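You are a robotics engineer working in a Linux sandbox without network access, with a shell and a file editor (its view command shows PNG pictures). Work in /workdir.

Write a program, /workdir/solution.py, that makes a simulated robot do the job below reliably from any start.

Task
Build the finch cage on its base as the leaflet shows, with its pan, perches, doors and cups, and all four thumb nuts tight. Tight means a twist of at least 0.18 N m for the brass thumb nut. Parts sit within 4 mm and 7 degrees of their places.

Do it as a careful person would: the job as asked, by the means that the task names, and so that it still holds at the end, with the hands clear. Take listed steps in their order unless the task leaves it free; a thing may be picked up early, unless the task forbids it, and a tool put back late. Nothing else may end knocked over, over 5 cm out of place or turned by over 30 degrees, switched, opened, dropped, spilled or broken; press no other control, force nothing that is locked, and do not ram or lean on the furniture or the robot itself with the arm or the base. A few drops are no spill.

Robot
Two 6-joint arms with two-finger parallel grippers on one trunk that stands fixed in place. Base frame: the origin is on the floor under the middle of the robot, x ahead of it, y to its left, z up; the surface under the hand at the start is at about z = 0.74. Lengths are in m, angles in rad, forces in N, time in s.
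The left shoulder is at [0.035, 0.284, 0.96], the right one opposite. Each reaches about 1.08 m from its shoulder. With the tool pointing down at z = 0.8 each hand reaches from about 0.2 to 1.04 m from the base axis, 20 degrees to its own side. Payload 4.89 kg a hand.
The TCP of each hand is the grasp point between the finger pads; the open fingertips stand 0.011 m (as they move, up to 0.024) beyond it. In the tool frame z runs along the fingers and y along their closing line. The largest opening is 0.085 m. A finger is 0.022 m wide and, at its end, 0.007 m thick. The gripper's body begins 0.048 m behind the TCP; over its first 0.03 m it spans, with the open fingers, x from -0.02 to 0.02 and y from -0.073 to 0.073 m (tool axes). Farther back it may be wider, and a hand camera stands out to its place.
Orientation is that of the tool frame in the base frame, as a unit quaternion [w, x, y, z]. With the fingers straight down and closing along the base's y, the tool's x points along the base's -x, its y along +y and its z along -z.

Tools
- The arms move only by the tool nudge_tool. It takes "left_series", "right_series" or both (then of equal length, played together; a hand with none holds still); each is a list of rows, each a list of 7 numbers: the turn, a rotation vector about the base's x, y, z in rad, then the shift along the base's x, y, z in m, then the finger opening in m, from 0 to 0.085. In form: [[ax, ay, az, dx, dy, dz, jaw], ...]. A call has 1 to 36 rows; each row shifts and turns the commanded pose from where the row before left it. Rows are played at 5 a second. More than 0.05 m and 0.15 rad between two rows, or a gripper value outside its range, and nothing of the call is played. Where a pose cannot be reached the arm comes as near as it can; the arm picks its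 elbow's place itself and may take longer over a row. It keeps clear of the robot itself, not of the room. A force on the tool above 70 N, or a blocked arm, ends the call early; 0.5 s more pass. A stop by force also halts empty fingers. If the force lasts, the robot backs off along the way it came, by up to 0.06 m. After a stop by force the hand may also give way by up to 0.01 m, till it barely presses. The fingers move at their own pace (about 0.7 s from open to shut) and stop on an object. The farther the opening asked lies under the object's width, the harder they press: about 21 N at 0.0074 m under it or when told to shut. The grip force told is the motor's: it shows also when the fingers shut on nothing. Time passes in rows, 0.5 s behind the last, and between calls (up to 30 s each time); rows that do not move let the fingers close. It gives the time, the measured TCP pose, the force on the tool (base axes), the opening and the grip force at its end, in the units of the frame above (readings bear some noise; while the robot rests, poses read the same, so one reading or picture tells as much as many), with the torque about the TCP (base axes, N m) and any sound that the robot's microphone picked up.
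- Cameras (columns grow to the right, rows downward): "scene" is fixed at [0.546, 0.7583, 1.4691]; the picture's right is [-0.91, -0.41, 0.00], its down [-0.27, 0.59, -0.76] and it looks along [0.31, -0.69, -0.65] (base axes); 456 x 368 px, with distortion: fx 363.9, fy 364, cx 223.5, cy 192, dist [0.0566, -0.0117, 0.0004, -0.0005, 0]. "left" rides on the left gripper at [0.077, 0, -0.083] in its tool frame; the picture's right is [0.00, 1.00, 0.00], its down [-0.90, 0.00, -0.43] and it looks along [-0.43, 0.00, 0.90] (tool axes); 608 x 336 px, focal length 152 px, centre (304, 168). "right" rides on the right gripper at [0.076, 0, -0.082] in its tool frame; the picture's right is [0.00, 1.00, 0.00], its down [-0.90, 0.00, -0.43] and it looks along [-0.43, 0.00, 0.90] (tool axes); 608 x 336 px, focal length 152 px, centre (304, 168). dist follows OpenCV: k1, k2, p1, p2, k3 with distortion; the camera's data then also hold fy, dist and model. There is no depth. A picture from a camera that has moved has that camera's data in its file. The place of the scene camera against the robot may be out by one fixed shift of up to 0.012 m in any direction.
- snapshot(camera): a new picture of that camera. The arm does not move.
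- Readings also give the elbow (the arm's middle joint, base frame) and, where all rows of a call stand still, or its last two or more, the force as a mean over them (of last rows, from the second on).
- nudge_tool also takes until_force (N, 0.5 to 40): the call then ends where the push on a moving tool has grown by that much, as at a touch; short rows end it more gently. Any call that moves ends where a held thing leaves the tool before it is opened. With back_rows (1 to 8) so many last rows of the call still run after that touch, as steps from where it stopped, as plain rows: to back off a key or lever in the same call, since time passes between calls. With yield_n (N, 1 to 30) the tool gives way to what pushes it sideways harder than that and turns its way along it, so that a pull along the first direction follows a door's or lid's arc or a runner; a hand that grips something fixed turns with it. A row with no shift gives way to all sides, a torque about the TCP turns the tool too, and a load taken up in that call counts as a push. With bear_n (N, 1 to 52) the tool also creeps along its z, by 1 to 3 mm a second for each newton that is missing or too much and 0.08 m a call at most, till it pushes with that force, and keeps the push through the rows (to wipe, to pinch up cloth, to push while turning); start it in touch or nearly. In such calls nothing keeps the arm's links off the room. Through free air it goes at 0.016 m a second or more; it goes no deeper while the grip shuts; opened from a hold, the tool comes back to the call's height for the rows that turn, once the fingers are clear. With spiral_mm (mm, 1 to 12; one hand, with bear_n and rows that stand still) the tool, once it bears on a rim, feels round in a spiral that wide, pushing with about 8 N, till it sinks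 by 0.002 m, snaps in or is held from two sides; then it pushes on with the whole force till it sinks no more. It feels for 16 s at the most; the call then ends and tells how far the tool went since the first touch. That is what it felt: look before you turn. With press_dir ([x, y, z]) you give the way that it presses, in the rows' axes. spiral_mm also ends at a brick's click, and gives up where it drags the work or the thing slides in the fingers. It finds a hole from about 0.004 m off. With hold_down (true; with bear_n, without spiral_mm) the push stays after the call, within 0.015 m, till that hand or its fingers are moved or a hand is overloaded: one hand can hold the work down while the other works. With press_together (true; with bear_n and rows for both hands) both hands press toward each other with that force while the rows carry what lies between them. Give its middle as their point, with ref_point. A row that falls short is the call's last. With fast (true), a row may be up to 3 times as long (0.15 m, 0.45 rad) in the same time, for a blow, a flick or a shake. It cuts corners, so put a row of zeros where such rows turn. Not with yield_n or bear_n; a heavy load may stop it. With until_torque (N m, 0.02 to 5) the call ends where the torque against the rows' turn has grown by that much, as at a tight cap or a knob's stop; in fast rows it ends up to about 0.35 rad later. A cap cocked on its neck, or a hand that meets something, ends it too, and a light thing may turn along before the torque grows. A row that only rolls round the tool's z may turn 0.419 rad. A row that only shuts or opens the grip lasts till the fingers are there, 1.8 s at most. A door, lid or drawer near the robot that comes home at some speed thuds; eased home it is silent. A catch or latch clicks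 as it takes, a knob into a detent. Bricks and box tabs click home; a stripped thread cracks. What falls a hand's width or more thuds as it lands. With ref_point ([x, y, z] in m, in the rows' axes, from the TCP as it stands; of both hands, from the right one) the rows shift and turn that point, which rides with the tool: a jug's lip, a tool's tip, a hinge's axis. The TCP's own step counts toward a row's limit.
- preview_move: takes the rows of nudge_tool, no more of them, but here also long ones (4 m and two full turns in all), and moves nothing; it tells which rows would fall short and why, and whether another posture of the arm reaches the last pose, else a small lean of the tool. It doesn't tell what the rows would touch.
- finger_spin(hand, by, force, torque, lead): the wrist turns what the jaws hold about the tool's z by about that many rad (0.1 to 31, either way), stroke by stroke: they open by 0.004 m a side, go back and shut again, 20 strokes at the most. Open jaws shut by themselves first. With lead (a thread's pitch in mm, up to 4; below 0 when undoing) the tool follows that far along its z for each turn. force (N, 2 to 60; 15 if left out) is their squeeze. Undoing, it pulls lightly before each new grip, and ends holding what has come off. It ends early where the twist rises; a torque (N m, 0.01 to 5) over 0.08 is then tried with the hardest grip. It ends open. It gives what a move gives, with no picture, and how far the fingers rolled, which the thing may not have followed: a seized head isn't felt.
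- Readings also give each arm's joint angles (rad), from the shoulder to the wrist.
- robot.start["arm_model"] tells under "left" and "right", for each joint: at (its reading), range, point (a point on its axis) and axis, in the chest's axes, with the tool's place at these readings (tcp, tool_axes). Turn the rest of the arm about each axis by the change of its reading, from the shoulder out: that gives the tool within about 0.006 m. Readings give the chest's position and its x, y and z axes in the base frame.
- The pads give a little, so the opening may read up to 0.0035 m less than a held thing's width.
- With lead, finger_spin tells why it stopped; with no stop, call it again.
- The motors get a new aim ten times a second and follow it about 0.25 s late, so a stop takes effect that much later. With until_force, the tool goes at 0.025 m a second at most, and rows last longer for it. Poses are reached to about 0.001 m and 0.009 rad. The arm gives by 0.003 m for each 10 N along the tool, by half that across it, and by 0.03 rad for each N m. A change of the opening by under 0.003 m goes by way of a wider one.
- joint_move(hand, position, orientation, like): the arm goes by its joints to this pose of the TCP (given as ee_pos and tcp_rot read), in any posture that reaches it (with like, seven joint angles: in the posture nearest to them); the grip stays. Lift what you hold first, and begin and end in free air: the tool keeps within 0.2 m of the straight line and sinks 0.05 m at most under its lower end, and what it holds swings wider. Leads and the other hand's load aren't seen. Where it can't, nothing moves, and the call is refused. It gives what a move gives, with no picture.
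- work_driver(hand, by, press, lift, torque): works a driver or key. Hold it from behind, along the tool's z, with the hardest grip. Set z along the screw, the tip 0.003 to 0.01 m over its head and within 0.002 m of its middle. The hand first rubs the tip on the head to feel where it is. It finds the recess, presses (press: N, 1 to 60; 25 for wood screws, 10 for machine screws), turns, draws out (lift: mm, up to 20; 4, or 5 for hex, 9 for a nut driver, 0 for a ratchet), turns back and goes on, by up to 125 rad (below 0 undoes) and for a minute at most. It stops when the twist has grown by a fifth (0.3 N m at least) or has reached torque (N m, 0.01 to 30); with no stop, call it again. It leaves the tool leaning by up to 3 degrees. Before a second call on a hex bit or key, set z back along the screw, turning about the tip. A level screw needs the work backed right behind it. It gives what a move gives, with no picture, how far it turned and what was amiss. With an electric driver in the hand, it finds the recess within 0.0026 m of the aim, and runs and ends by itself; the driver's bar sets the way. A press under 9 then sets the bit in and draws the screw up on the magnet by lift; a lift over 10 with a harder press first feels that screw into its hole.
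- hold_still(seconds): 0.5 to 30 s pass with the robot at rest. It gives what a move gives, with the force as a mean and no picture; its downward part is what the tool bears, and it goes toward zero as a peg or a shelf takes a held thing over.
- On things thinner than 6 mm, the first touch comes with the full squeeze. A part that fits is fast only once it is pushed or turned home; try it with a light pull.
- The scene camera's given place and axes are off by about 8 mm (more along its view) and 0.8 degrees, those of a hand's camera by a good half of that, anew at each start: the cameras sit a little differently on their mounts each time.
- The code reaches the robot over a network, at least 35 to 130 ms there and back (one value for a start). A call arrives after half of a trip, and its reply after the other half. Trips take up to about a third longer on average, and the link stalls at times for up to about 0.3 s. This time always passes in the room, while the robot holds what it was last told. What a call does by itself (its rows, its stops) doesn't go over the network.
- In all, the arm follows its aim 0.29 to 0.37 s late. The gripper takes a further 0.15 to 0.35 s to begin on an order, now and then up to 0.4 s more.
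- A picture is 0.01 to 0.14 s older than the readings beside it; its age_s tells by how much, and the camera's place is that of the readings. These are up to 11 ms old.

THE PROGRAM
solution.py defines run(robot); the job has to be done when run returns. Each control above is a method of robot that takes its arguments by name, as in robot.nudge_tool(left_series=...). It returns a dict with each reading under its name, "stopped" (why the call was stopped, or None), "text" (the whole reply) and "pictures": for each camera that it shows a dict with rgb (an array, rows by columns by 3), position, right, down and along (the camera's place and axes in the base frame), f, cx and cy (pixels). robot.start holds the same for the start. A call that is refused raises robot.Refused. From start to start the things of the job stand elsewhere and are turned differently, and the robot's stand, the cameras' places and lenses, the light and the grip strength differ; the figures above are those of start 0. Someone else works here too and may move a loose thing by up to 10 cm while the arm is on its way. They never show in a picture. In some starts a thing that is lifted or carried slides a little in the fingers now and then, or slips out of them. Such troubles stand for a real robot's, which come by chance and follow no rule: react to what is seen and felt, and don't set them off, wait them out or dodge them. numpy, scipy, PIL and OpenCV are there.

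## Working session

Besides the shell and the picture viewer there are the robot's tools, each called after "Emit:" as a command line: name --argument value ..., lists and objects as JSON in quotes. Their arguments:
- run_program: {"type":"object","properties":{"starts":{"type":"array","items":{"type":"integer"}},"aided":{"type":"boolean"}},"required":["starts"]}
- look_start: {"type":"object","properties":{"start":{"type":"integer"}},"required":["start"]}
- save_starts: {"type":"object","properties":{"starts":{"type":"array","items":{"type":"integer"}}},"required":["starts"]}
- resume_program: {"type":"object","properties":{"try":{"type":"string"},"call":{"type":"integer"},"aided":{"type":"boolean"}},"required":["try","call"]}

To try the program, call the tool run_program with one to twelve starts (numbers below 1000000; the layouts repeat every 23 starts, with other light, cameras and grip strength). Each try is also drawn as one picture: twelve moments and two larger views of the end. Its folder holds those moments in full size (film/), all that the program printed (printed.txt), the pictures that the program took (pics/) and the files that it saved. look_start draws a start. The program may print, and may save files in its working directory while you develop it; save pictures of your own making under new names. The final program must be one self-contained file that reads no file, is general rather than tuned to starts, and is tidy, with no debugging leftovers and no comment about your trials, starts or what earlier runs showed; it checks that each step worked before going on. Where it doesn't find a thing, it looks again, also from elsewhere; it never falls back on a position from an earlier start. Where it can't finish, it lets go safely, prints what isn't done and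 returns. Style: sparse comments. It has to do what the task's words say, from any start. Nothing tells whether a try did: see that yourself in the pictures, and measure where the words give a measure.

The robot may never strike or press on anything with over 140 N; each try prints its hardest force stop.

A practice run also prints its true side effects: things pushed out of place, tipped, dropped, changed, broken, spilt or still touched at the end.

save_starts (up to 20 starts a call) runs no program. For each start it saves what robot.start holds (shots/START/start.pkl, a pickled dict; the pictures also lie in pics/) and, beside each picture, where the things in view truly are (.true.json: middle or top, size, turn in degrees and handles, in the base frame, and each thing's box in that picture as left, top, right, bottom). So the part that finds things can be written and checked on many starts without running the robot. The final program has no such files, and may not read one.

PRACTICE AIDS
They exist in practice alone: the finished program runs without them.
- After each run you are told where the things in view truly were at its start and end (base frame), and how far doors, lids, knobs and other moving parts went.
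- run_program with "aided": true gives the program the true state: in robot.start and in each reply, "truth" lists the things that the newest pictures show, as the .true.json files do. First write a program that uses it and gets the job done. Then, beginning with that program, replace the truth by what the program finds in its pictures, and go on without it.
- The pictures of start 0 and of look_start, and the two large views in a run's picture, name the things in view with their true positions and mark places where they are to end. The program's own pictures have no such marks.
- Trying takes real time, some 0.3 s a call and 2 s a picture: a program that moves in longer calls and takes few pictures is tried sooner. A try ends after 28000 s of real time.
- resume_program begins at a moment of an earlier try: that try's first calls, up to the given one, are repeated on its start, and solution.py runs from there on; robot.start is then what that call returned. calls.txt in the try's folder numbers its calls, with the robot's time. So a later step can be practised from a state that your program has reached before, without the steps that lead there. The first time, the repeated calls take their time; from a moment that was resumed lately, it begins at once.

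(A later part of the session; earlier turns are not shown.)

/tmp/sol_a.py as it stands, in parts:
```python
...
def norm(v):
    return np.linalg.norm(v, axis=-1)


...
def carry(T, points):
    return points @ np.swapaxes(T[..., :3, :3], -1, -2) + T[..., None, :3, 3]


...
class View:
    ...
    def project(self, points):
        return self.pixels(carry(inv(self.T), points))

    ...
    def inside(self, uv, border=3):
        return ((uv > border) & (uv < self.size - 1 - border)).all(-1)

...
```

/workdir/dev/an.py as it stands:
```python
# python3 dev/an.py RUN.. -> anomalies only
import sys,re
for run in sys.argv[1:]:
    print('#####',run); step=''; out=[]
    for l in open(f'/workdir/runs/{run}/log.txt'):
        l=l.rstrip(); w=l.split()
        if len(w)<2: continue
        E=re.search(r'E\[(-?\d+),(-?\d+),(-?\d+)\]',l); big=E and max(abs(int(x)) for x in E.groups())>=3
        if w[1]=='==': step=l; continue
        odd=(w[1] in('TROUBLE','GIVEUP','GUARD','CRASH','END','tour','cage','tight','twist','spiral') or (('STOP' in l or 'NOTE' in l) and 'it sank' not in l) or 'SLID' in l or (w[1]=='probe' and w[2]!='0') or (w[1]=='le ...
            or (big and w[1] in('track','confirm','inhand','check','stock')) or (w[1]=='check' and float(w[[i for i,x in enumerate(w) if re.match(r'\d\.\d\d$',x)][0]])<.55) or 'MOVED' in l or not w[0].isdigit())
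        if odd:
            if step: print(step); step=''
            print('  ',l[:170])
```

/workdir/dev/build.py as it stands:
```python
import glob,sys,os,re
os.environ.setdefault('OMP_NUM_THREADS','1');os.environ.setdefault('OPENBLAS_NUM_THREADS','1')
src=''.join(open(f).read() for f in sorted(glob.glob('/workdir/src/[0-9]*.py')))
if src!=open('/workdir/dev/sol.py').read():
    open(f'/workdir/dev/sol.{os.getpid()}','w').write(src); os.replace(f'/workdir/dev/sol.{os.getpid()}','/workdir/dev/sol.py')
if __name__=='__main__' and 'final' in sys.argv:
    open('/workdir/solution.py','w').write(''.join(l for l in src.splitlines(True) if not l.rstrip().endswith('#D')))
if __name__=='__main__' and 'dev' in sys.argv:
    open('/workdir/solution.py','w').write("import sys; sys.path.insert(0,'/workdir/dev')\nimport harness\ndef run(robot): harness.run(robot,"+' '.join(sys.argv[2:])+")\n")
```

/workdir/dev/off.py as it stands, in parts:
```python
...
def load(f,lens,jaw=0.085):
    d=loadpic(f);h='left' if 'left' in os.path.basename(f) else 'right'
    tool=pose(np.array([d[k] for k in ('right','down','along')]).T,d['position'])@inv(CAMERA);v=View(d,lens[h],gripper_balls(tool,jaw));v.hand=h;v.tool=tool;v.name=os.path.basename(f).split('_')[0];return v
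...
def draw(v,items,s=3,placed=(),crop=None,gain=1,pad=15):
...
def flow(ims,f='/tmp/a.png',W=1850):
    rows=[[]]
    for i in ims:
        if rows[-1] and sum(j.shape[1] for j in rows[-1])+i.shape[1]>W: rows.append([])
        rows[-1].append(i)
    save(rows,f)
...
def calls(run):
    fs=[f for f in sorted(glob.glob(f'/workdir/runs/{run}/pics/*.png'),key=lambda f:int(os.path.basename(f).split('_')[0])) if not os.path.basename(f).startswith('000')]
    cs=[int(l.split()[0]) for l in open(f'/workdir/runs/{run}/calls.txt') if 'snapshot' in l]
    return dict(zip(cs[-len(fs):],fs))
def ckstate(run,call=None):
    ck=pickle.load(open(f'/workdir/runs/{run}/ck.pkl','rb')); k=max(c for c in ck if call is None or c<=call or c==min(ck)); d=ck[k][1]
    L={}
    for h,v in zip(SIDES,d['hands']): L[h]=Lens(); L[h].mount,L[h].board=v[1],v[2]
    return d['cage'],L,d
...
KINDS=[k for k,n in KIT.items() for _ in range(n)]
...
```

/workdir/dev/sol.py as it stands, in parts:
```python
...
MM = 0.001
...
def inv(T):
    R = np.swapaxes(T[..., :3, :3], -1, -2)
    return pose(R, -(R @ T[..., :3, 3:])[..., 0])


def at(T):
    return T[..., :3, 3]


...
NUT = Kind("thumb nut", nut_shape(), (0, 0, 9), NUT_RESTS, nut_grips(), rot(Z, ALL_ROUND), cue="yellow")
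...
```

Emit:
run_program --starts '[20,10,8,18]' --aided true

```text
start 20: the program ran to its end; ended at 1442 s after 697 calls; force stops 0; side effects: none; picture: runs/022_start20/film.png
truly, at the start (base frame, m): zinc sand pan middle [0.745, 0.0, 0.763], turned -90.0 degrees; grooved post middle [0.915, 0.225, 0.824], turned -90.0 degrees; grooved post middle [0.915, -0.225, 0.824], turned -90.0 degrees; grooved post middle [0.915, 0.287, 0.824], turned -90.0 degrees; grooved post middle [0.915, -0.287, 0.824], turned -90.0 degrees; cage front middle [1.003, 0.333, 0.821], turned -90.0 degrees; cage back middle [1.071, 0.333, 0.821], turned 90.0 degrees; ringed cage end middle [0.876, 0.41, 0.77], turned -92.0 degrees; yellow seed cup middle [0.708, 0.436, 0.771], turned 30.0 degrees; sliding mesh door middle [0.94, 0.184, 0.763], turned 89.0 degrees; wooden perch middle [0.754, -0.265, 0.769], turned 0.0 degrees; ringed cage end middle [0.763, -0.456, 0.768], turned -169.0 degrees; blue water cup middle [0.677, -0.321, 0.771], turned -22.0 degrees; sliding mesh door middle [0.864, 0.265, 0.763], turned -27.0 degrees; wooden perch middle [0.819, -0.265, 0.769], turned 0.0 degrees; cage roof middle [1.069, -0.327, 0.776], turned -179.0 degrees
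truly, at the end (base frame, m): zinc sand pan middle [0.878, 0.0, 0.769], turned -90.0 degrees; grooved post middle [0.974, 0.101, 0.854], turned 0.0 degrees; grooved post middle [0.975, -0.1, 0.854], turned 180.0 degrees; grooved post middle [0.845, 0.1, 0.854], turned -88.0 degrees; grooved post middle [0.844, -0.1, 0.854], turned -87.0 degrees; cage front middle [0.846, 0.0, 0.855], turned -90.0 degrees; cage back middle [0.968, 0.001, 0.855], turned 90.0 degrees; ringed cage end middle [0.91, 0.124, 0.855], turned -180.0 degrees; yellow seed cup middle [0.708, 0.436, 0.771], turned 30.0 degrees; sliding mesh door middle [0.831, 0.046, 0.821], turned -90.0 degrees; wooden perch middle [0.907, 0.045, 0.883], turned 90.0 degrees; ringed cage end middle [0.909, -0.124, 0.855], turned 0.0 degrees; blue water cup middle [0.677, -0.321, 0.771], turned -22.0 degrees; sliding mesh door middle [0.83, -0.044, 0.822], turned -90.0 degrees; wooden perch middle [0.907, -0.044, 0.883], turned -90.0 degrees; cage roof middle [0.911, 0.0, 0.95], turned -90.0 degrees
Trying again: the thumb nut slipped out of the fingers.
Trying again: no hand can get at the thumb nut.
Trying again: the thumb nut slipped out of the fingers.
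Trying again: the thumb nut slipped out of the fingers.
Trying again: the front right thumb nut has come off its stud.
Trying again: the front right thumb nut has come off its stud.
Trying again: the front right thumb nut has come off its stud.

start 10: the program ran to its end; ended at 1171 s after 568 calls; force stops 0; side effects: none; picture: runs/022_start10/film.png
truly, at the start (base frame, m): zinc sand pan middle [0.695, -0.1, 0.763], turned -90.0 degrees; grooved post middle [0.865, 0.125, 0.824], turned -90.0 degrees; grooved post middle [0.865, -0.325, 0.824], turned -90.0 degrees; grooved post middle [0.865, 0.187, 0.824], turned -90.0 degrees; grooved post middle [0.865, -0.387, 0.824], turned -90.0 degrees; cage front middle [0.953, 0.233, 0.821], turned -90.0 degrees; cage back middle [1.021, 0.233, 0.821], turned 90.0 degrees; ringed cage end middle [0.768, 0.297, 0.772], turned -123.0 degrees; yellow seed cup middle [0.885, 0.357, 0.759], turned -118.0 degrees; sliding mesh door middle [0.63, 0.196, 0.763], turned 79.0 degrees; wooden perch middle [0.704, -0.365, 0.769], turned 0.0 degrees; ringed cage end middle [0.674, -0.574, 0.758], turned 167.0 degrees; blue water cup middle [0.654, -0.368, 0.771], turned -166.0 degrees; sliding mesh door middle [0.915, 0.183, 0.763], turned -86.0 degrees; wooden perch middle [0.769, -0.365, 0.769], turned 0.0 degrees; cage roof middle [1.038, -0.463, 0.776], turned -165.0 degrees
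truly, at the end (base frame, m): zinc sand pan middle [0.829, -0.103, 0.769], turned -90.0 degrees; grooved post middle [0.926, 0.0, 0.854], turned -177.0 degrees; grooved post middle [0.926, -0.201, 0.854], turned -2.0 degrees; grooved post middle [0.796, -0.001, 0.854], turned -90.0 degrees; grooved post middle [0.796, -0.2, 0.854], turned -90.0 degrees; cage front middle [0.796, -0.101, 0.855], turned -90.0 degrees; cage back middle [0.92, -0.1, 0.855], turned 90.0 degrees; ringed cage end middle [0.862, 0.023, 0.855], turned -180.0 degrees; yellow seed cup middle [0.885, 0.357, 0.759], turned -118.0 degrees; sliding mesh door middle [0.78, -0.146, 0.822], turned -90.0 degrees; wooden perch middle [0.863, -0.055, 0.883], turned 90.0 degrees; ringed cage end middle [0.861, -0.224, 0.855], turned 0.0 degrees; blue water cup middle [0.654, -0.368, 0.771], turned -166.0 degrees; sliding mesh door middle [0.781, -0.056, 0.822], turned -90.0 degrees; wooden perch middle [0.86, -0.146, 0.883], turned -90.0 degrees; cage roof middle [0.861, -0.101, 0.95], turned -90.0 degrees
Trying again: no hand can get at the thumb nut.
Trying again: no hand can get at the thumb nut.
Trying again: no hand can get at the thumb nut.
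Trying again: no hand can get at the thumb nut.
Trying again: no hand can get at the thumb nut.
Trying again: no hand can get at the thumb nut.
Trying again: no hand can get at the thumb nut.

start 8: the program ran to its end; ended at 1426 s after 670 calls; force stops 0; side effects: none; picture: runs/022_start8/film.png
truly, at the start (base frame, m): zinc sand pan middle [0.695, 0.05, 0.763], turned -90.0 degrees; grooved post middle [0.865, 0.275, 0.824], turned -90.0 degrees; grooved post middle [0.865, -0.175, 0.824], turned -90.0 degrees; grooved post middle [0.865, 0.337, 0.824], turned -90.0 degrees; grooved post middle [0.865, -0.237, 0.824], turned -90.0 degrees; cage front middle [0.953, 0.383, 0.821], turned -90.0 degrees; cage back middle [1.021, 0.383, 0.821], turned 90.0 degrees; ringed cage end middle [0.703, 0.426, 0.773], turned 147.0 degrees; yellow seed cup middle [1.084, 0.412, 0.771], turned 65.0 degrees; sliding mesh door middle [0.634, 0.3, 0.763], turned -42.0 degrees; wooden perch middle [0.704, -0.215, 0.769], turned 0.0 degrees; ringed cage end middle [0.876, -0.466, 0.758], turned 5.0 degrees; blue water cup middle [0.827, -0.302, 0.771], turned -99.0 degrees; sliding mesh door middle [0.649, 0.37, 0.76], turned -28.0 degrees; wooden perch middle [0.769, -0.215, 0.769], turned 0.0 degrees; cage roof middle [1.077, -0.282, 0.776], turned -18.0 degrees
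truly, at the end (base frame, m): zinc sand pan middle [0.829, 0.05, 0.769], turned -90.0 degrees; grooved post middle [0.925, 0.15, 0.854], turned -179.0 degrees; grooved post middle [0.925, -0.05, 0.854], turned 1.0 degrees; grooved post middle [0.796, 0.15, 0.854], turned -90.0 degrees; grooved post middle [0.796, -0.049, 0.854], turned -90.0 degrees; cage front middle [0.797, 0.051, 0.855], turned -90.0 degrees; cage back middle [0.919, 0.05, 0.855], turned 90.0 degrees; ringed cage end middle [0.861, 0.173, 0.855], turned 180.0 degrees; yellow seed cup middle [0.859, 0.177, 0.86], turned -30.0 degrees; sliding mesh door middle [0.782, 0.007, 0.822], turned -90.0 degrees; wooden perch middle [0.858, 0.095, 0.883], turned 90.0 degrees; ringed cage end middle [0.861, -0.074, 0.855], turned 0.0 degrees; blue water cup middle [0.86, -0.077, 0.86], turned -35.0 degrees; sliding mesh door middle [0.782, 0.097, 0.821], turned -90.0 degrees; wooden perch middle [0.859, 0.005, 0.883], turned -90.0 degrees; cage roof middle [0.86, 0.05, 0.95], turned -90.0 degrees

start 18: the program ran to its end; ended at 1289 s after 597 calls; force stops 0; side effects: none; picture: runs/022_start18/film.png
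truly, at the start (base frame, m): zinc sand pan middle [0.695, 0.1, 0.763], turned -90.0 degrees; grooved post middle [0.865, 0.325, 0.824], turned -90.0 degrees; grooved post middle [0.865, -0.125, 0.824], turned -90.0 degrees; grooved post middle [0.865, 0.387, 0.824], turned -90.0 degrees; grooved post middle [0.865, -0.187, 0.824], turned -90.0 degrees; cage front middle [0.953, 0.433, 0.821], turned -90.0 degrees; cage back middle [1.021, 0.433, 0.821], turned 90.0 degrees; ringed cage end middle [0.768, 0.466, 0.773], turned -156.0 degrees; yellow seed cup middle [0.619, 0.419, 0.771], turned 79.0 degrees; sliding mesh door middle [0.674, 0.437, 0.762], turned -125.0 degrees; wooden perch middle [0.704, -0.165, 0.769], turned 0.0 degrees; ringed cage end middle [0.676, -0.341, 0.768], turned -149.0 degrees; blue water cup middle [0.833, -0.324, 0.771], turned 169.0 degrees; sliding mesh door middle [0.78, 0.265, 0.76], turned 175.0 degrees; wooden perch middle [0.769, -0.165, 0.769], turned 0.0 degrees; cage roof middle [1.054, -0.262, 0.776], turned -86.0 degrees
truly, at the end (base frame, m): zinc sand pan middle [0.828, 0.099, 0.769], turned -90.0 degrees; grooved post middle [0.924, 0.2, 0.854], turned -180.0 degrees; grooved post middle [0.924, 0.0, 0.854], turned 0.0 degrees; grooved post middle [0.794, 0.2, 0.854], turned -90.0 degrees; grooved post middle [0.795, 0.0, 0.854], turned -90.0 degrees; cage front middle [0.796, 0.099, 0.855], turned -90.0 degrees; cage back middle [0.918, 0.101, 0.855], turned 90.0 degrees; ringed cage end middle [0.858, 0.223, 0.855], turned -180.0 degrees; yellow seed cup middle [0.859, 0.226, 0.86], turned 142.0 degrees; sliding mesh door middle [0.78, 0.055, 0.822], turned -90.0 degrees; wooden perch middle [0.857, 0.145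, 0.883], turned 91.0 degrees; ringed cage end middle [0.859, -0.023, 0.855], turned 0.0 degrees; blue water cup middle [0.859, -0.027, 0.86], turned -118.0 degrees; sliding mesh door middle [0.78, 0.144, 0.822], turned -90.0 degrees; wooden perch middle [0.858, 0.055, 0.883], turned -89.0 degrees; cage roof middle [0.859, 0.1, 0.95], turned -90.0 degrees
```

```bash
cd /workdir; python3 dev/an.py 022_start8 022_start18 022_start20 022_start10 | cut -c1-160; cat /tmp/stock.txt | awk '{$3=$3}1' | sed 's/\[[-0-9. ]*\] \[[-0-9. ]*\]//' | grep -v '\[\]$'
```

```text
##### 022_start8
   52 cage [859.6 50.3 751.0] [-0.1 -0.2 1.3] 0.80
   52 stock yellow cup 0.59[219,361,19]t0E[-6,0,-1] 0.49[240,378,21]t81E[16,17,1]
   98 stock yellow cup 0.58[219,361,19]t0E[-6,0,-1] 0.49[245,359,21]t74E[20,-3,1]
271 == right end 580s cpu107 20:25
   285 inhand 2 0.62 [0.1 0.0 -2.4 -0.3 -0.0 0.1] SLID 0.72 [0.1 0.0 -2.4 -0.3 -0.0 0.1] [-2,-100,278]t1E[-1,0,-1]
336 == left door 714s cpu115 20:29
   341 track door 0.00[26,-18,28]t49E[258,-268,23]
   392 tour 0.56[-209,324,16]t60E[-1,0,-1] 0.39[-186,547,17]t174E[24,238,9] 0.34[-215,292,10]t69E[-7,-24,-8] 0.32[-130,550,16]t94E[81,221,6]
425 == right door 878s cpu127 20:34
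   457 check right door 0.54 [-0.1 -0.1 0.3] [-0.8 -0.4 -0.8] [-68,-44,71]t1E[0,0,0]
478 == rear left thumb nut 996s cpu135 20:38
   493 spiral [0.8 -0.0 -0.2]
   506 tight at 5.36
510 == rear right thumb nut 1061s cpu136 20:41
   525 spiral [1.2 0.5 -1.0]
   538 tight at 5.49
542 == front left thumb nut 1131s cpu137 20:45
   557 spiral [-0.0 0.3 0.1]
   570 tight at 4.33
574 == front right thumb nut 1212s cpu139 20:50
   589 spiral [0.0 -0.2 -0.6]
   621 twist 0.30 True 8.57 [0.0 1.0 -13.0]
   622 tight at 0.27
647 == blue cup 1378s cpu144 21:00
   670 END 1426s cpu146 mem463 missing []
##### 022_start18
   52 cage [859.3 99.7 751.2] [0.1 -0.1 1.4] 0.80
74 == rear left post 146s cpu46 20:10
   95 probe 1 3.34 [64,100,260]t1E[1,0,-1]
   100 probe 2 4.58 [65,99,258]t1E[0,0,-1]
   105 probe 3 19.34 [65,100,244]t0E[0,0,-1]
308 == left door 640s cpu72 20:27
   339 probe 1 4.88 [-69,43,122]t0E[0,0,0]
   343 probe 2 6.98 [-69,46,120]t0E[-1,0,0]
   346 probe 3 16.88 [-69,44,111]t0E[0,0,0]
351 == right door 734s cpu76 20:30
   384 check right door 0.51 [1.1 -0.1 0.4] [-0.4 -0.5 1.9] [-70,-45,71]t0E[-1,0,0]
406 == rear left thumb nut 852s cpu83 20:34
   421 spiral [0.5 -0.1 -0.5]
   434 tight at 5.31
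438 == rear right thumb nut 915s cpu84 20:37
   453   mv 961s r 2 be4sa5ps[0, 0, -1] [62.6 -105.8 215.9] e [1.1 0.7 0.3] 3.49 F [-2.8 -10.9 3.8] w26.2  NOTE the right tool went since the first touch: [0.00
   453 spiral [1.2 0.5 -0.2]
   466 tight at 5.58
470 == front left thumb nut 990s cpu86 20:42
   485 spiral [0.0 -0.3 -0.5]
   498 tight at 4.33
502 == front right thumb nut 1064s cpu87 20:46
   514 inhand 1 0.54 [-0.3 -0.0 -0.3 -0.0 -2.6 -0.0] SLID 0.68 [-0.3 -0.0 -0.3 -0.0 -2.6 -0.0] [-65,-100,222]t3
   517 spiral [-0.3 -0.7 -0.6]
   549 twist 0.30 True 18.09 [1.0 5.0 -18.0]
   550 tight at 0.27
574 == blue cup 1241s cpu91 20:56
   597 END 1289s cpu94 mem293 missing []
##### 022_start20
   52 cage [909.8 0.5 750.8] [0.3 -0.1 1.2] 0.81
180 == front 391s cpu54 20:18
   201 probe 1 -0.31 [-66,0,243]t1E[1,0,-1]
   206 probe 2 13.08 [-63,0,230]t0E[0,0,-1]
254 == left perch 538s cpu64 20:23
   268 inhand 2 0.46 [-2.1 -0.0 0.9 0.0 -3.0 0.2] SLID 0.62 [-2.1 -0.0 0.9 0.0 -3.0 0.2] [3,-45,199]t15E[2,-1,-1]
332 == right door 702s cpu74 20:28
   365 probe 1 15.98 [-70,-46,111]t0E[-1,-1,-1]
   370 check right door 0.49 [0.9 0.0 -0.6] [0.1 -0.4 -0.9] [-69,-45,70]t0E[0,0,-1]
392 == rear left thumb nut 833s cpu80 20:33
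   407   mv 878s l 2 be4sa5ps[0, 0, -1] [60.0 98.1 216.5] e [1.3 0.2 -0.2] 0.74 F [-2.8 1.2 3.0] w25.0  NOTE the left tool went since the first touch: [0.0018, 
   407 spiral [2.1 0.1 -0.4]
   420 tight at 5.58
424 == rear right thumb nut 907s cpu82 20:37
   439 spiral [0.1 -0.6 -0.9]
   452 tight at 5.58
456 == front left thumb nut 968s cpu83 20:41
   467   mv 992s l 10  [-69.4 100.2 241.4] e [-1.6 0.2 0.6] 0.16 F [-0.2 0.0 -0.6] w13.2 STOP 10 (left hand): the held thing left the tool; the commanded pose i
   467 TROUBLE the thumb nut slipped out of the fingers
467 == front left thumb nut 992s cpu84 20:41
   491 TROUBLE no hand can get at the thumb nut
491 == front left thumb nut 1037s cpu91 20:42
   502   mv 1062s r 14  [-140.9 -100.4 227.7] e [-74.0 1.5 -13.3] 37.02 F [1.0 -0.3 0.5] w13.4 STOP 10 (right hand): the held thing left the tool; the commanded
   502 TROUBLE the thumb nut slipped out of the fingers
502 == front left thumb nut 1062s cpu92 20:43
   558 tour 0.60[-204,450,6]t48 0.55[-166,-125,9]t0 0.43[-202,120,9]t0 0.41[-219,440,10]t95
   603   mv 1244s r 5  [-170.5 -128.6 66.0] e [0.6 0.5 -1.5] 0.16 F [0.5 0.4 0.4] w13.2 STOP 5 (right hand): the held thing left the tool; the commanded pose is
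   603 TROUBLE the thumb nut slipped out of the fingers
603 == front left thumb nut 1244s cpu112 20:48
   620 inhand 1 0.64 [0.7 -0.0 0.5 -0.0 -4.5 -0.0] SLID 0.75 [0.7 -0.0 0.5 -0.0 -4.5 -0.0] [-64,-101,222]t5
   623   mv 1300s r 2 be4sa5ps[0, 0, -1] [-68.0 -101.9 209.7] e [-1.6 -0.6 -8.6] 0.82 F [6.1 -0.6 1.8] w25.2  NOTE the right tool went since the first touch: [-
   623 spiral [-1.6 -0.5 -10.8]
   629 spiral [-0.8 -0.3 -10.4]
   639 TROUBLE the front right thumb nut has come off its stud
639 == front left thumb nut 1332s cpu116 20:53
   657 spiral [-0.7 -1.8 -10.3]
   667 TROUBLE the front right thumb nut has come off its stud
667 == front left thumb nut 1386s cpu119 20:55
   682 inhand 1 0.65 [-0.9 0.0 -0.7 0.0 0.1 -0.0] SLID 0.74 [-0.9 0.0 -0.7 0.0 0.1 -0.0] [-64,-100,223]t0
   685 spiral [-0.2 -0.9 -9.6]
   695 TROUBLE the front right thumb nut has come off its stud
695 == front left thumb nut 1439s cpu121 20:58
   697 GUARD
   697 END 1442s cpu121 mem293 missing ['front left thumb nut', 'front right thumb nut']
##### 022_start10
   52 cage [860.2 -100.4 751.1] [0.2 -0.3 0.6] 0.82
119 == rear left post 237s cpu91 20:13
   128 track post 0.49[8,266,72]t0E[3,-22,-1]
   132 track post 0.53[114,352,72]t0E[109,65,-1]
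203 == front right post 434s cpu105 20:20
   225 probe 1 18.13 [-66,-100,245]t0E[0,0,-1]
306 == right end 651s cpu119 20:27
   317 MOVED in hand [0.2 0.1 5.0] down is [0.4 -0.0 0.9]
   320 inhand 2 0.45 [-0.2 0.0 3.8 -0.4 -1.6 0.5] SLID 0.60 [-0.2 0.0 3.8 -0.4 -1.6 0.5] [3,-99,269]t2E[1,0,-1]
   326 inhand 2 0.44 [0.2 0.1 3.1 -0.6 -1.9 -0.1] SLID 0.60 [0.2 0.1 3.1 -0.6 -1.9 -0.1] [0,-100,249]t0E[0,1,0]
   328 probe 1 -0.56 [0,-101,244]t0E[0,1,0]
   331 inhand 2 0.45 [-0.1 0.0 4.3 0.6 -1.3 0.6] SLID 0.62 [-0.1 0.0 4.3 0.6 -1.3 0.6] [0,-102,247]t1E[0,0,-1]
   333 probe 2 0.53 [1,-99,242]t0E[1,0,0]
   336 inhand 2 0.44 [0.2 0.0 4.1 0.7 -1.5 0.5] SLID 0.60 [0.2 0.0 4.1 0.7 -1.5 0.5] [0,-98,247]t0E[1,0,-1]
   338 probe 3 12.12 [0,-100,231]t0E[0,0,-1]
343 == left perch 715s cpu124 20:30
   354 MOVED in hand [4.4 0.2 5.2] down is [0.2 0.3 1.0]
   357 inhand 2 0.50 [5.2 0.1 2.2 0.3 -9.8 -0.1] SLID 0.72 [5.2 0.1 2.2 0.3 -9.8 -0.1] [-4,-45,196]t18E[0,0,0]
364 == left perch 757s cpu127 20:31
   378 inhand 2 0.39 [2.6 -0.0 -3.3 -0.1 -0.2 0.2] SLID 0.60 [2.6 -0.0 -3.3 -0.1 -0.2 0.2] [-2,43,203]t16E[-3,0,0]
   385 check left perch 0.79 [0.5 0.1 0.3] [-0.0 0.2 -0.4] [0,44,131]t0E[-3,-1,-1]
417 == right door 871s cpu133 20:34
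   433 inhand 3 0.47 [-1.7 -0.1 1.7 1.2 -2.4 0.4] SLID 0.56 [-1.7 -0.1 1.7 1.2 -2.4 0.4] [-187,-2,128]t31E[0,-1,-1]
   442 inhand 2 0.49 [-0.6 0.0 2.5 -0.0 -0.4 0.0] SLID 0.61 [-0.6 0.0 2.5 -0.0 -0.4 0.0] [-122,-46,142]t1E[0,0,-2]
   450 check right door 0.48 [1.3 0.3 0.5] [-0.6 -2.2 -0.8] [-70,-46,71]t1E[2,-1,0]
471 == rear left thumb nut 989s cpu139 20:38
   478 confirm 0.77 True 0.89[-66,184,8]t0E[188,300,6]
   483 inhand 1 0.84 [-0.0 -0.1 -0.1 -0.0 -0.1 0.0]  0.84 [-0.1 -0.0 -0.1 -0.0 -0.4 0.0] [64,101,222]t0E[318,216,219]
   486 spiral [1.0 0.4 -0.6]
   499 tight at 5.58
503 == rear right thumb nut 1050s cpu141 20:41
   518 spiral [0.1 -0.1 -0.6]
   531 tight at 5.31
   535 check rear right thumb nut 0.74 [0.0 0.2 -1.1] [-0.4 0.9 -0.0] [65,-100,196]t0E[319,16,193]
535 == front left thumb nut 1113s cpu142 20:44
   539 TROUBLE no hand can get at the thumb nut
539 == front left thumb nut 1122s cpu142 20:44
   543 TROUBLE no hand can get at the thumb nut
543 == front left thumb nut 1128s cpu143 20:45
   547 TROUBLE no hand can get at the thumb nut
547 == front left thumb nut 1134s cpu144 20:45
   551 TROUBLE no hand can get at the thumb nut
551 == front left thumb nut 1140s cpu144 20:45
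   555 TROUBLE no hand can get at the thumb nut
555 == front left thumb nut 1146s cpu145 20:45
   559 TROUBLE no hand can get at the thumb nut
559 == front left thumb nut 1152s cpu146 20:45
   563 TROUBLE no hand can get at the thumb nut
563 == front left thumb nut 1158s cpu146 20:45
   567 TROUBLE no hand can get at the thumb nut
   567 GIVEUP no hand can get at the thumb nut
   568 END 1171s cpu147 mem453 missing ['front left thumb nut', 'front right thumb nut']
007_start1 47s  ['perch off 4 t0/90']
007_start13 44s  ['end off 12 t34/90']
007_start14 46s  ['yellow cup off 4 t0/0']
007_start18 42s  ['end off 411 t61/50']
007_start22 96s  ['post off 4 t0/0', 'door off 7 t56/60']
007_start9 33s  ['door off 3 t66/60']
016_start2 48s  ['door off 20 t100/42']
016_start8 46s  ['door off 9 t93/60', 'yellow cup off 5 t0/0']
017_start10 45s  ['door off 30 t9/90']
```

```bash
cd /workdir; awk '($1>=456 && $1<=503) || ($1>=558)' runs/022_start20/log.txt | grep -vE "mv.* w(59|60|61)\.|mv.* w36" | cut -c1-165
```

```text
456 check rear right thumb nut 0.78 [-0.2 0.9 -1.2] [-1.0 0.8 -0.1] [65,-100,196]t0
456 == front left thumb nut 968s cpu83 20:41
457   mv 972s r 13  [-291.4 -379.3 308.9] e [-1.1 0.7 -0.5] 0.37 F [0.1 1.6 0.6] w37.5 
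461 track thumb nut 0.72[-176,183,9]t0
461 pick thumb nut left 1.00 at[3.4 0.0 27.8] z[-0.3 0.0 -1.0] skew0 open40 world z[0.2 0.2 -1.0] x[-0.8 -0.6 -0.3]
462   mv 983s l 9  [-188.5 173.8 76.2] e [0.0 0.0 0.2] 0.14 F [1.1 -0.6 -0.6] w40.1 
463 confirm 0.72 True 0.87[-175,183,9]t0
464   mv 986s l 11 uf4 [-177.4 181.2 27.6] e [0.6 0.0 0.0] 0.21 F [-0.3 -0.3 0.3] w40.1 
465   mv 987s l 1  [-177.4 181.3 27.3] e [0.0 0.1 -0.3] 0.00 F [-0.1 0.3 -0.2] w25.4 
466   mv 989s l 5  [-176.8 181.6 67.2] e [0.6 0.3 -0.1] 0.00 F [-0.2 1.0 0.1] w25.4 
466 put front left thumb nut left tool z [0.3 0.0 -1.0] x [-1.0 -0.0 -0.3]
467   mv 992s l 10  [-69.4 100.2 241.4] e [-1.6 0.2 0.6] 0.16 F [-0.2 0.0 -0.6] w13.2 STOP 10 (left hand): the held thing left the tool; the commanded pose is now th
467 TROUBLE the thumb nut slipped out of the fingers
467 == front left thumb nut 992s cpu84 20:41
473 track thumb nut -
473 near 0.67[-152,150,195]t50 0.46[75,105,186]t33
477 track thumb nut 0.00[-150,151,196]t53
477 near 0.57[-183,255,196]t90 0.47[-179,276,189]t38
481 track thumb nut 0.00[-183,254,197]t87
481 near 0.43[-182,322,192]t66 0.22[-182,176,194]t94
487 track thumb nut -
487 near 0.65[-198,121,13]t93 0.06[6,213,9]t0
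491 track thumb nut 0.86[-198,122,14]t89
491 TROUBLE no hand can get at the thumb nut
491 == front left thumb nut 1037s cpu91 20:42
496 track thumb nut 0.80[-235,-121,9]t0
496 pick thumb nut right 1.00 at[3.4 0.0 27.8] z[-0.3 0.0 -1.0] skew0 open40 world z[0.2 -0.1 -1.0] x[-0.8 0.5 -0.3]
497   mv 1053s r 8  [-248.7 -112.3 76.2] e [0.1 -0.3 0.6] 0.26 F [-0.9 0.2 -0.8] w40.1 
498 confirm 0.80 True 0.80[-235,-121,8]t0
499   mv 1056s r 11 uf4 [-237.0 -119.0 27.2] e [0.8 0.2 -0.1] 0.28 F [-0.3 0.5 0.4] w40.1 
500   mv 1058s r 1  [-237.0 -119.0 27.2] e [0.0 0.0 0.0] 0.00 F [0.4 0.2 -0.7] w26.0 
501   mv 1060s r 5  [-237.5 -119.3 66.7] e [-0.5 -0.3 -0.5] 0.00 F [-0.1 1.1 -0.7] w26.0 
501 put front right thumb nut right tool z [0.2 0.2 -1.0] x [-0.7 -0.7 -0.3]
502   mv 1062s r 14  [-140.9 -100.4 227.7] e [-74.0 1.5 -13.3] 37.02 F [1.0 -0.3 0.5] w13.4 STOP 10 (right hand): the held thing left the tool; the commanded pose is
502 TROUBLE the thumb nut slipped out of the fingers
502 == front left thumb nut 1062s cpu92 20:43
558 tour 0.60[-204,450,6]t48 0.55[-166,-125,9]t0 0.43[-202,120,9]t0 0.41[-219,440,10]t95
563 track thumb nut 0.41[-203,452,4]t54
563 near 0.77[-161,375,8]t26 0.41[-181,373,14]t83
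567 track thumb nut 0.00[-162,375,9]t24
567 near 0.58[-209,454,5]t20 0.57[-216,487,6]t95
571 track thumb nut 0.26[-208,455,5]t13
571 near 0.60[-156,431,13]t96 0.50[-112,455,-3]t13
576 track thumb nut 0.37[-165,-124,9]t0
576 near 0.47[-172,-125,9]t0 0.14[-112,-122,16]t44
581 track thumb nut 0.37[-201,120,9]t0
581 near 0.34[-189,127,9]t25 0.06[-160,156,17]t59
585 track thumb nut 0.38[-204,452,4]t56
585 near 0.79[-150,391,11]t25
589 track thumb nut 0.00[-149,390,11]t21
589 near 0.57[-184,495,8]t36 0.57[-214,477,5]t97
593 track thumb nut 0.00[-185,494,7]t32
593 near 0.74[-168,450,5]t49 0.45[-173,408,15]t50
598 track thumb nut 0.34[-165,-122,9]t0
598 near 0.79[-165,-129,5]t0 0.09[-114,-120,18]t44
598 pick thumb nut right 1.99 at[6.5 0.0 30.8] z[-0.5 0.0 -0.9] skew0 open40 world z[0.5 -0.1 -0.9] x[-0.9 0.1 -0.5]
599   mv 1238s r 9  [-196.3 -124.2 69.9] e [-0.2 0.7 0.1] 0.17 F [0.0 0.1 0.3] w40.3 
600 confirm 0.78 True 0.80[-165,-129,5]t0
601   mv 1241s r 11 uf4 [-170.9 -128.6 26.2] e [0.6 -0.5 -0.2] 0.18 F [-0.7 -0.3 0.5] w40.3 
602   mv 1242s r 1  [-171.1 -129.1 27.5] e [-0.2 -0.5 1.3] 0.20 F [1.1 -0.5 2.4] w26.1 
603   mv 1244s r 5  [-170.5 -128.6 66.0] e [0.6 0.5 -1.5] 0.16 F [0.5 0.4 0.4] w13.2 STOP 5 (right hand): the held thing left the tool; the commanded pose is now the
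603 TROUBLE the thumb nut slipped out of the fingers
603 == front left thumb nut 1244s cpu112 20:48
609 track thumb nut -
609 near 0.50[-166,-131,9]t0 0.06[-92,-220,9]t53
613 track thumb nut 0.44[-164,-133,9]t0
613 near 0.75[-166,-131,5]t6
613 pick thumb nut right 1.81 at[3.4 0.0 30.5] z[-0.3 0.0 -1.0] skew0 open40 world z[0.0 0.2 -1.0] x[0.1 -1.0 -0.2]
614   mv 1270s r 32  [-167.5 -140.2 76.6] e [1.3 0.3 0.7] 0.28 F [0.4 0.4 -0.5] w39.7 
615 confirm 0.76 True 0.73[-166,-131,5]t6
616   mv 1273s r 11 uf4 [-168.1 -132.3 27.1] e [-0.8 -0.0 0.5] 0.29 F [0.3 -0.3 -0.5] w39.7 
617   mv 1274s r 1  [-168.2 -132.4 27.5] e [-0.1 -0.1 0.4] 0.59 F [-0.1 -0.2 0.3] w25.2 
618   mv 1276s r 5  [-168.1 -132.3 67.1] e [0.1 0.0 -0.4] 0.16 F [-0.1 0.0 -0.2] w25.2 
618 put front right thumb nut right tool z [0.2 0.2 -1.0] x [-0.7 -0.7 -0.3]
619   mv 1279s r 10  [-67.3 -103.3 244.9] e [0.3 -0.8 0.3] 0.42 F [-0.2 -0.9 -0.8] w25.2 
620 inhand 1 0.64 [0.7 -0.0 0.5 -0.0 -4.5 -0.0] SLID 0.75 [0.7 -0.0 0.5 -0.0 -4.5 -0.0] [-64,-101,222]t5
620 base 0.71 0.74 [0.3 0.2 -0.0]
621   mv 1280s r 3 uf3 [-66.2 -101.5 230.2] e [0.2 -0.1 -0.3] 0.24 F [-0.3 -0.3 -0.3] w25.2 
622   mv 1282s r 6 uf2 [-66.4 -101.3 218.3] e [0.0 0.1 -0.2] 0.20 F [-0.2 0.0 -0.4] w25.2 
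622 touch [0.0 0.1 -2.2]
623   mv 1300s r 2 be4sa5ps[0, 0, -1] [-68.0 -101.9 209.7] e [-1.6 -0.6 -8.6] 0.82 F [6.1 -0.6 1.8] w25.2  NOTE the right tool went since the first touch: [-0.0016, 
623 spiral [-1.6 -0.5 -10.8]
624   mv 1302s r 3 uf3 [-71.0 -101.9 210.1] e [0.0 0.0 0.4] 0.13 F [6.0 0.0 2.1] w25.2 
625   mv 1303s r 4 uf6 [-71.2 -102.1 216.1] e [-0.2 -0.2 -4.0] 0.35 F [5.5 -1.2 -3.1] w25.2 
626 inhand 1 0.76 [0.4 0.0 0.2 -0.0 -0.1 0.0]  0.80 [1.2 -0.0 -0.6 -0.0 -1.8 0.0] [-70,-101,193]t4
626 base 0.75 0.76 [0.3 0.0 -0.0]
627   mv 1304s r 3 uf3 [-71.3 -101.8 218.4] e [-4.0 0.4 -11.5] 4.25 F [0.6 0.6 -0.1] w25.2 F!
628   mv 1305s r 3 uf2 [-70.8 -101.9 218.3] e [-3.5 0.3 0.4] 3.73 F [0.8 -0.5 -0.6] w25.2 F!
628 touch [-3.5 0.3 -1.6]
629   mv 1312s r 2 be4sa8ps[0, 0, -1] [-68.1 -102.5 209.5] e [2.7 -0.6 -8.8] 0.83 F [0.8 -0.4 0.6] w25.2 STOP 2 (right hand): it sank and bears again, or is held fro
629 spiral [-0.8 -0.3 -10.4]
630   mv 1312s r 3 uf3 [-68.2 -102.5 209.5] e [2.9 0.0 0.0] 0.00 F [0.9 -0.4 0.8] w25.2 F!
631   mv 1314s r 4 uf3 [-66.7 -102.7 209.4] e [-1.6 -0.2 -0.1] 0.00 F [0.2 0.1 0.9] w25.2 F!
632   mv 1317s r 11 uo0.21 [-67.2 -98.0 209.5] e [0.4 -1.0 0.0] 0.29 F [2.0 -2.5 0.4] w25.2 
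634 sweep right 43 [-0.0 -0.0 -1.0]
637   mv 1330s r 1  [-65.4 -100.4 217.1] e [-0.1 -0.1 1.7] 0.00 F [0.3 0.7 4.3] w14.1 
639 TROUBLE the front right thumb nut has come off its stud
639 == front left thumb nut 1332s cpu116 20:53
643 track thumb nut 0.47[-65,-102,197]t0
643 near 0.76[-66,-101,186]t2 0.57[-118,-6,194]t75
647 track thumb nut 0.68[-67,-101,186]t2
647 pick thumb nut right 1.18 at[6.5 0.0 28.1] z[-0.5 0.0 -0.9] skew0 open40 world z[0.4 0.3 -0.9] x[-0.7 -0.5 -0.5]
648   mv 1348s r 12  [-88.6 -121.1 249.1] e [0.4 -0.2 -0.4] 0.14 F [0.2 0.8 -0.7] w39.9 
649 confirm 0.65 True 0.74[-66,-101,186]t2
650   mv 1351s r 10 uf4 [-71.0 -105.4 204.8] e [-0.2 -0.3 -0.6] 0.31 F [0.0 -0.5 0.6] w39.9 
651   mv 1352s r 1  [-70.9 -105.6 207.1] e [0.1 -0.2 2.3] 0.60 F [-0.9 -0.7 3.7] w25.1 
652   mv 1354s r 5  [-71.0 -105.3 244.7] e [-0.1 0.3 -2.4] 0.19 F [-0.1 -0.6 -0.3] w25.1 
652 put front right thumb nut right tool z [0.4 0.4 -0.9] x [-0.6 -0.6 -0.5]
653   mv 1355s r 3  [-69.7 -104.8 243.5] e [0.2 0.1 0.6] 0.38 F [0.2 -0.1 -1.2] w25.1 
654 inhand 1 0.68 [-0.6 -0.0 -0.4 0.0 -0.0 -0.0]  0.70 [-0.9 0.0 -0.2 0.0 -0.6 -0.0] [-65,-100,223]t0
654 base 0.77 0.78 [0.2 -0.3 -0.0]
655   mv 1357s r 4 uf3 [-69.7 -104.7 226.9] e [0.5 0.4 -0.4] 0.31 F [0.4 0.2 0.1] w25.1 
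656   mv 1359s r 6 uf2 [-70.5 -105.8 215.6] e [-0.3 -0.7 0.3] 0.32 F [-0.3 -0.4 -0.3] w25.1 
656 touch [-0.3 -0.7 -1.7]
657   mv 1365s r 2 be4sa5ps[0, 0, -1] [-70.9 -106.9 207.1] e [-0.4 -1.1 -8.6] 0.38 F [0.1 0.6 0.8] w25.1 STOP 2 (right hand): it sank and bears again, or is held fro
657 spiral [-0.7 -1.8 -10.3]
658   mv 1366s r 3 uf3 [-71.5 -106.7 207.1] e [2.4 0.2 0.0] 0.00 F [0.2 0.1 -1.0] w25.1 F!
659   mv 1367s r 4 uf3 [-70.5 -106.7 207.2] e [-2.6 0.2 0.1] 0.00 F [-0.8 0.4 0.8] w25.1 F!
660   mv 1370s r 11 uo0.21 [-71.8 -94.7 209.2] e [0.3 -0.3 2.2] 0.55 F [1.1 -0.9 3.8] w25.1 
662 sweep right 43 [-0.0 -0.0 -1.0]
665   mv 1383s r 1  [-65.1 -100.4 217.3] e [-0.2 -0.2 2.9] 0.28 F [0.5 -0.7 5.0] w14.2 
667 TROUBLE the front right thumb nut has come off its stud
667 == front left thumb nut 1386s cpu119 20:55
671 track thumb nut 0.38[-65,-100,197]t0
671 near 0.78[-66,-100,187]t3 0.67[-118,-8,194]t74
675 track thumb nut 0.72[-67,-101,187]t2
675 pick thumb nut right 1.03 at[3.4 0.0 27.8] z[-0.3 0.0 -1.0] skew0 open40 world z[0.2 0.2 -1.0] x[-0.8 -0.5 -0.2]
676   mv 1403s r 22  [-78.7 -111.1 254.4] e [-0.4 -0.4 0.4] 0.25 F [-0.3 0.0 0.6] w40.0 
677 confirm 0.71 True 0.77[-67,-101,187]t2
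678   mv 1406s r 11 uf4 [-68.9 -103.4 205.4] e [0.0 -0.5 0.0] 0.20 F [0.0 0.1 0.6] w40.0 
679   mv 1407s r 1  [-68.9 -103.3 206.9] e [0.0 0.1 1.5] 0.22 F [-1.3 0.2 2.9] w26.1 
680   mv 1409s r 5  [-69.0 -103.4 244.9] e [-0.1 -0.1 -2.0] 0.18 F [0.2 -0.2 -0.2] w26.1 
680 put front right thumb nut right tool z [0.2 0.2 -1.0] x [-0.7 -0.7 -0.3]
681   mv 1410s r 4  [-67.2 -102.7 242.9] e [0.4 -0.2 0.4] 0.36 F [-0.2 -0.6 0.1] w26.1 
682 inhand 1 0.65 [-0.9 0.0 -0.7 0.0 0.1 -0.0] SLID 0.74 [-0.9 0.0 -0.7 0.0 0.1 -0.0] [-64,-100,223]t0
682 base 0.70 0.74 [0.1 0.3 -0.0]
683   mv 1412s r 4 uf3 [-68.0 -103.1 226.4] e [0.1 -0.1 -0.2] 0.40 F [-0.4 0.4 -0.4] w26.1 
684   mv 1414s r 6 uf2 [-68.1 -103.2 214.4] e [-0.0 -0.2 -0.2] 0.44 F [0.5 0.1 -0.6] w26.1 F!
684 touch [-0.0 -0.2 -2.2]
685   mv 1417s r 2 be4sa5ps[0, 0, -1] [-68.3 -103.9 207.0] e [-0.2 -0.7 -7.4] 0.00 F [-0.5 1.1 1.0] w26.1 STOP 2 (right hand): it sank and bears again, or is held fr
685 spiral [-0.2 -0.9 -9.6]
686   mv 1419s r 3 uf3 [-69.4 -103.8 207.1] e [1.9 0.1 0.1] 0.11 F [0.1 -1.3 0.7] w26.1 F!
687   mv 1420s r 5 uf3 [-68.3 -103.9 207.0] e [-3.0 0.0 0.0] 0.00 F [-0.1 0.7 0.3] w26.1 F!
688   mv 1423s r 11 uo0.21 [-69.3 -97.2 208.8] e [-0.3 -0.3 1.8] 0.17 F [-0.4 -1.0 3.7] w26.1 
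690 sweep right 43 [-0.0 -0.0 -1.0]
693   mv 1436s r 1  [-64.6 -99.9 217.5] e [0.0 -0.3 2.3] 0.11 F [-0.1 -1.6 3.5] w14.6 
695 TROUBLE the front right thumb nut has come off its stud
695 == front left thumb nut 1439s cpu121 20:58
697 GUARD
697 END 1442s cpu121 mem293 missing ['front left thumb nut', 'front right thumb nut']
```

```bash
cd /workdir/dev; cat > /tmp/v.py <<'E'
from off import *
run='022_start20'
c=calls(run); C,L,d=ckstate(run,502)
ims=[]
def crops(lo,hi,p,R=25,s=6,far=.2):
    for k in c:
        if lo<=k<=hi:
            v=load(c[k],L); v.name=k
            P=carry(C,np.array([p])*MM); u=v.project(P)[0]
            if norm(P[0]-at(v.T))<far and v.inside(u,R+2): ims.append(draw(v,[],s,(),[u[0]-R,u[1]-R,u[0]+R,u[1]+R],gain=1.3))
crops(487,491,(-198,122,14)); crops(573,576,(-165,-129,5)); crops(595,615,(-165,-129,5),far=.16)
crops(559,563,(-161,375,8),50,3,.3);crops(582,585,(-150,391,11),50,3,.3);crops(559,563,(-204,450,6),50,3,.3)
run='022_start10'
c=calls(run); C,L,d=ckstate(run,540)
for p,k in zip(d['parts'],KINDS):
    if k is NUT and not p['built']: print(at(inv(C)@p['T']@NUT.middle)*1e3,p['T'][:3,2]); crops(535,547,at(inv(C)@p['T']@NUT.middle)*1e3,50,3)
flow(ims)
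E
python3 - < /tmp/v.py;  awk '$1>=535 && $1<=548' ../runs/022_start10/log.txt | grep -v mv
```

```text
[-241.66 -174.54    7.6 ] [-0.89  0.08 -0.44]
[-252.34 -116.02   -0.11] [ 0.95 -0.2  -0.24]
535 check rear right thumb nut 0.74 [0.0 0.2 -1.1] [-0.4 0.9 -0.0] [65,-100,196]t0E[319,16,193]
535 == front left thumb nut 1113s cpu142 20:44
539 track thumb nut 0.56[-252,-116,0]t104E[0,0,-1]
539 TROUBLE no hand can get at the thumb nut
539 == front left thumb nut 1122s cpu142 20:44
543 track thumb nut 0.57[-241,-175,8]t121
543 TROUBLE no hand can get at the thumb nut
543 == front left thumb nut 1128s cpu143 20:45
547 track thumb nut 0.63[-252,-116,0]t106E[1,0,0]
547 TROUBLE no hand can get at the thumb nut
547 == front left thumb nut 1134s cpu144 20:45
```

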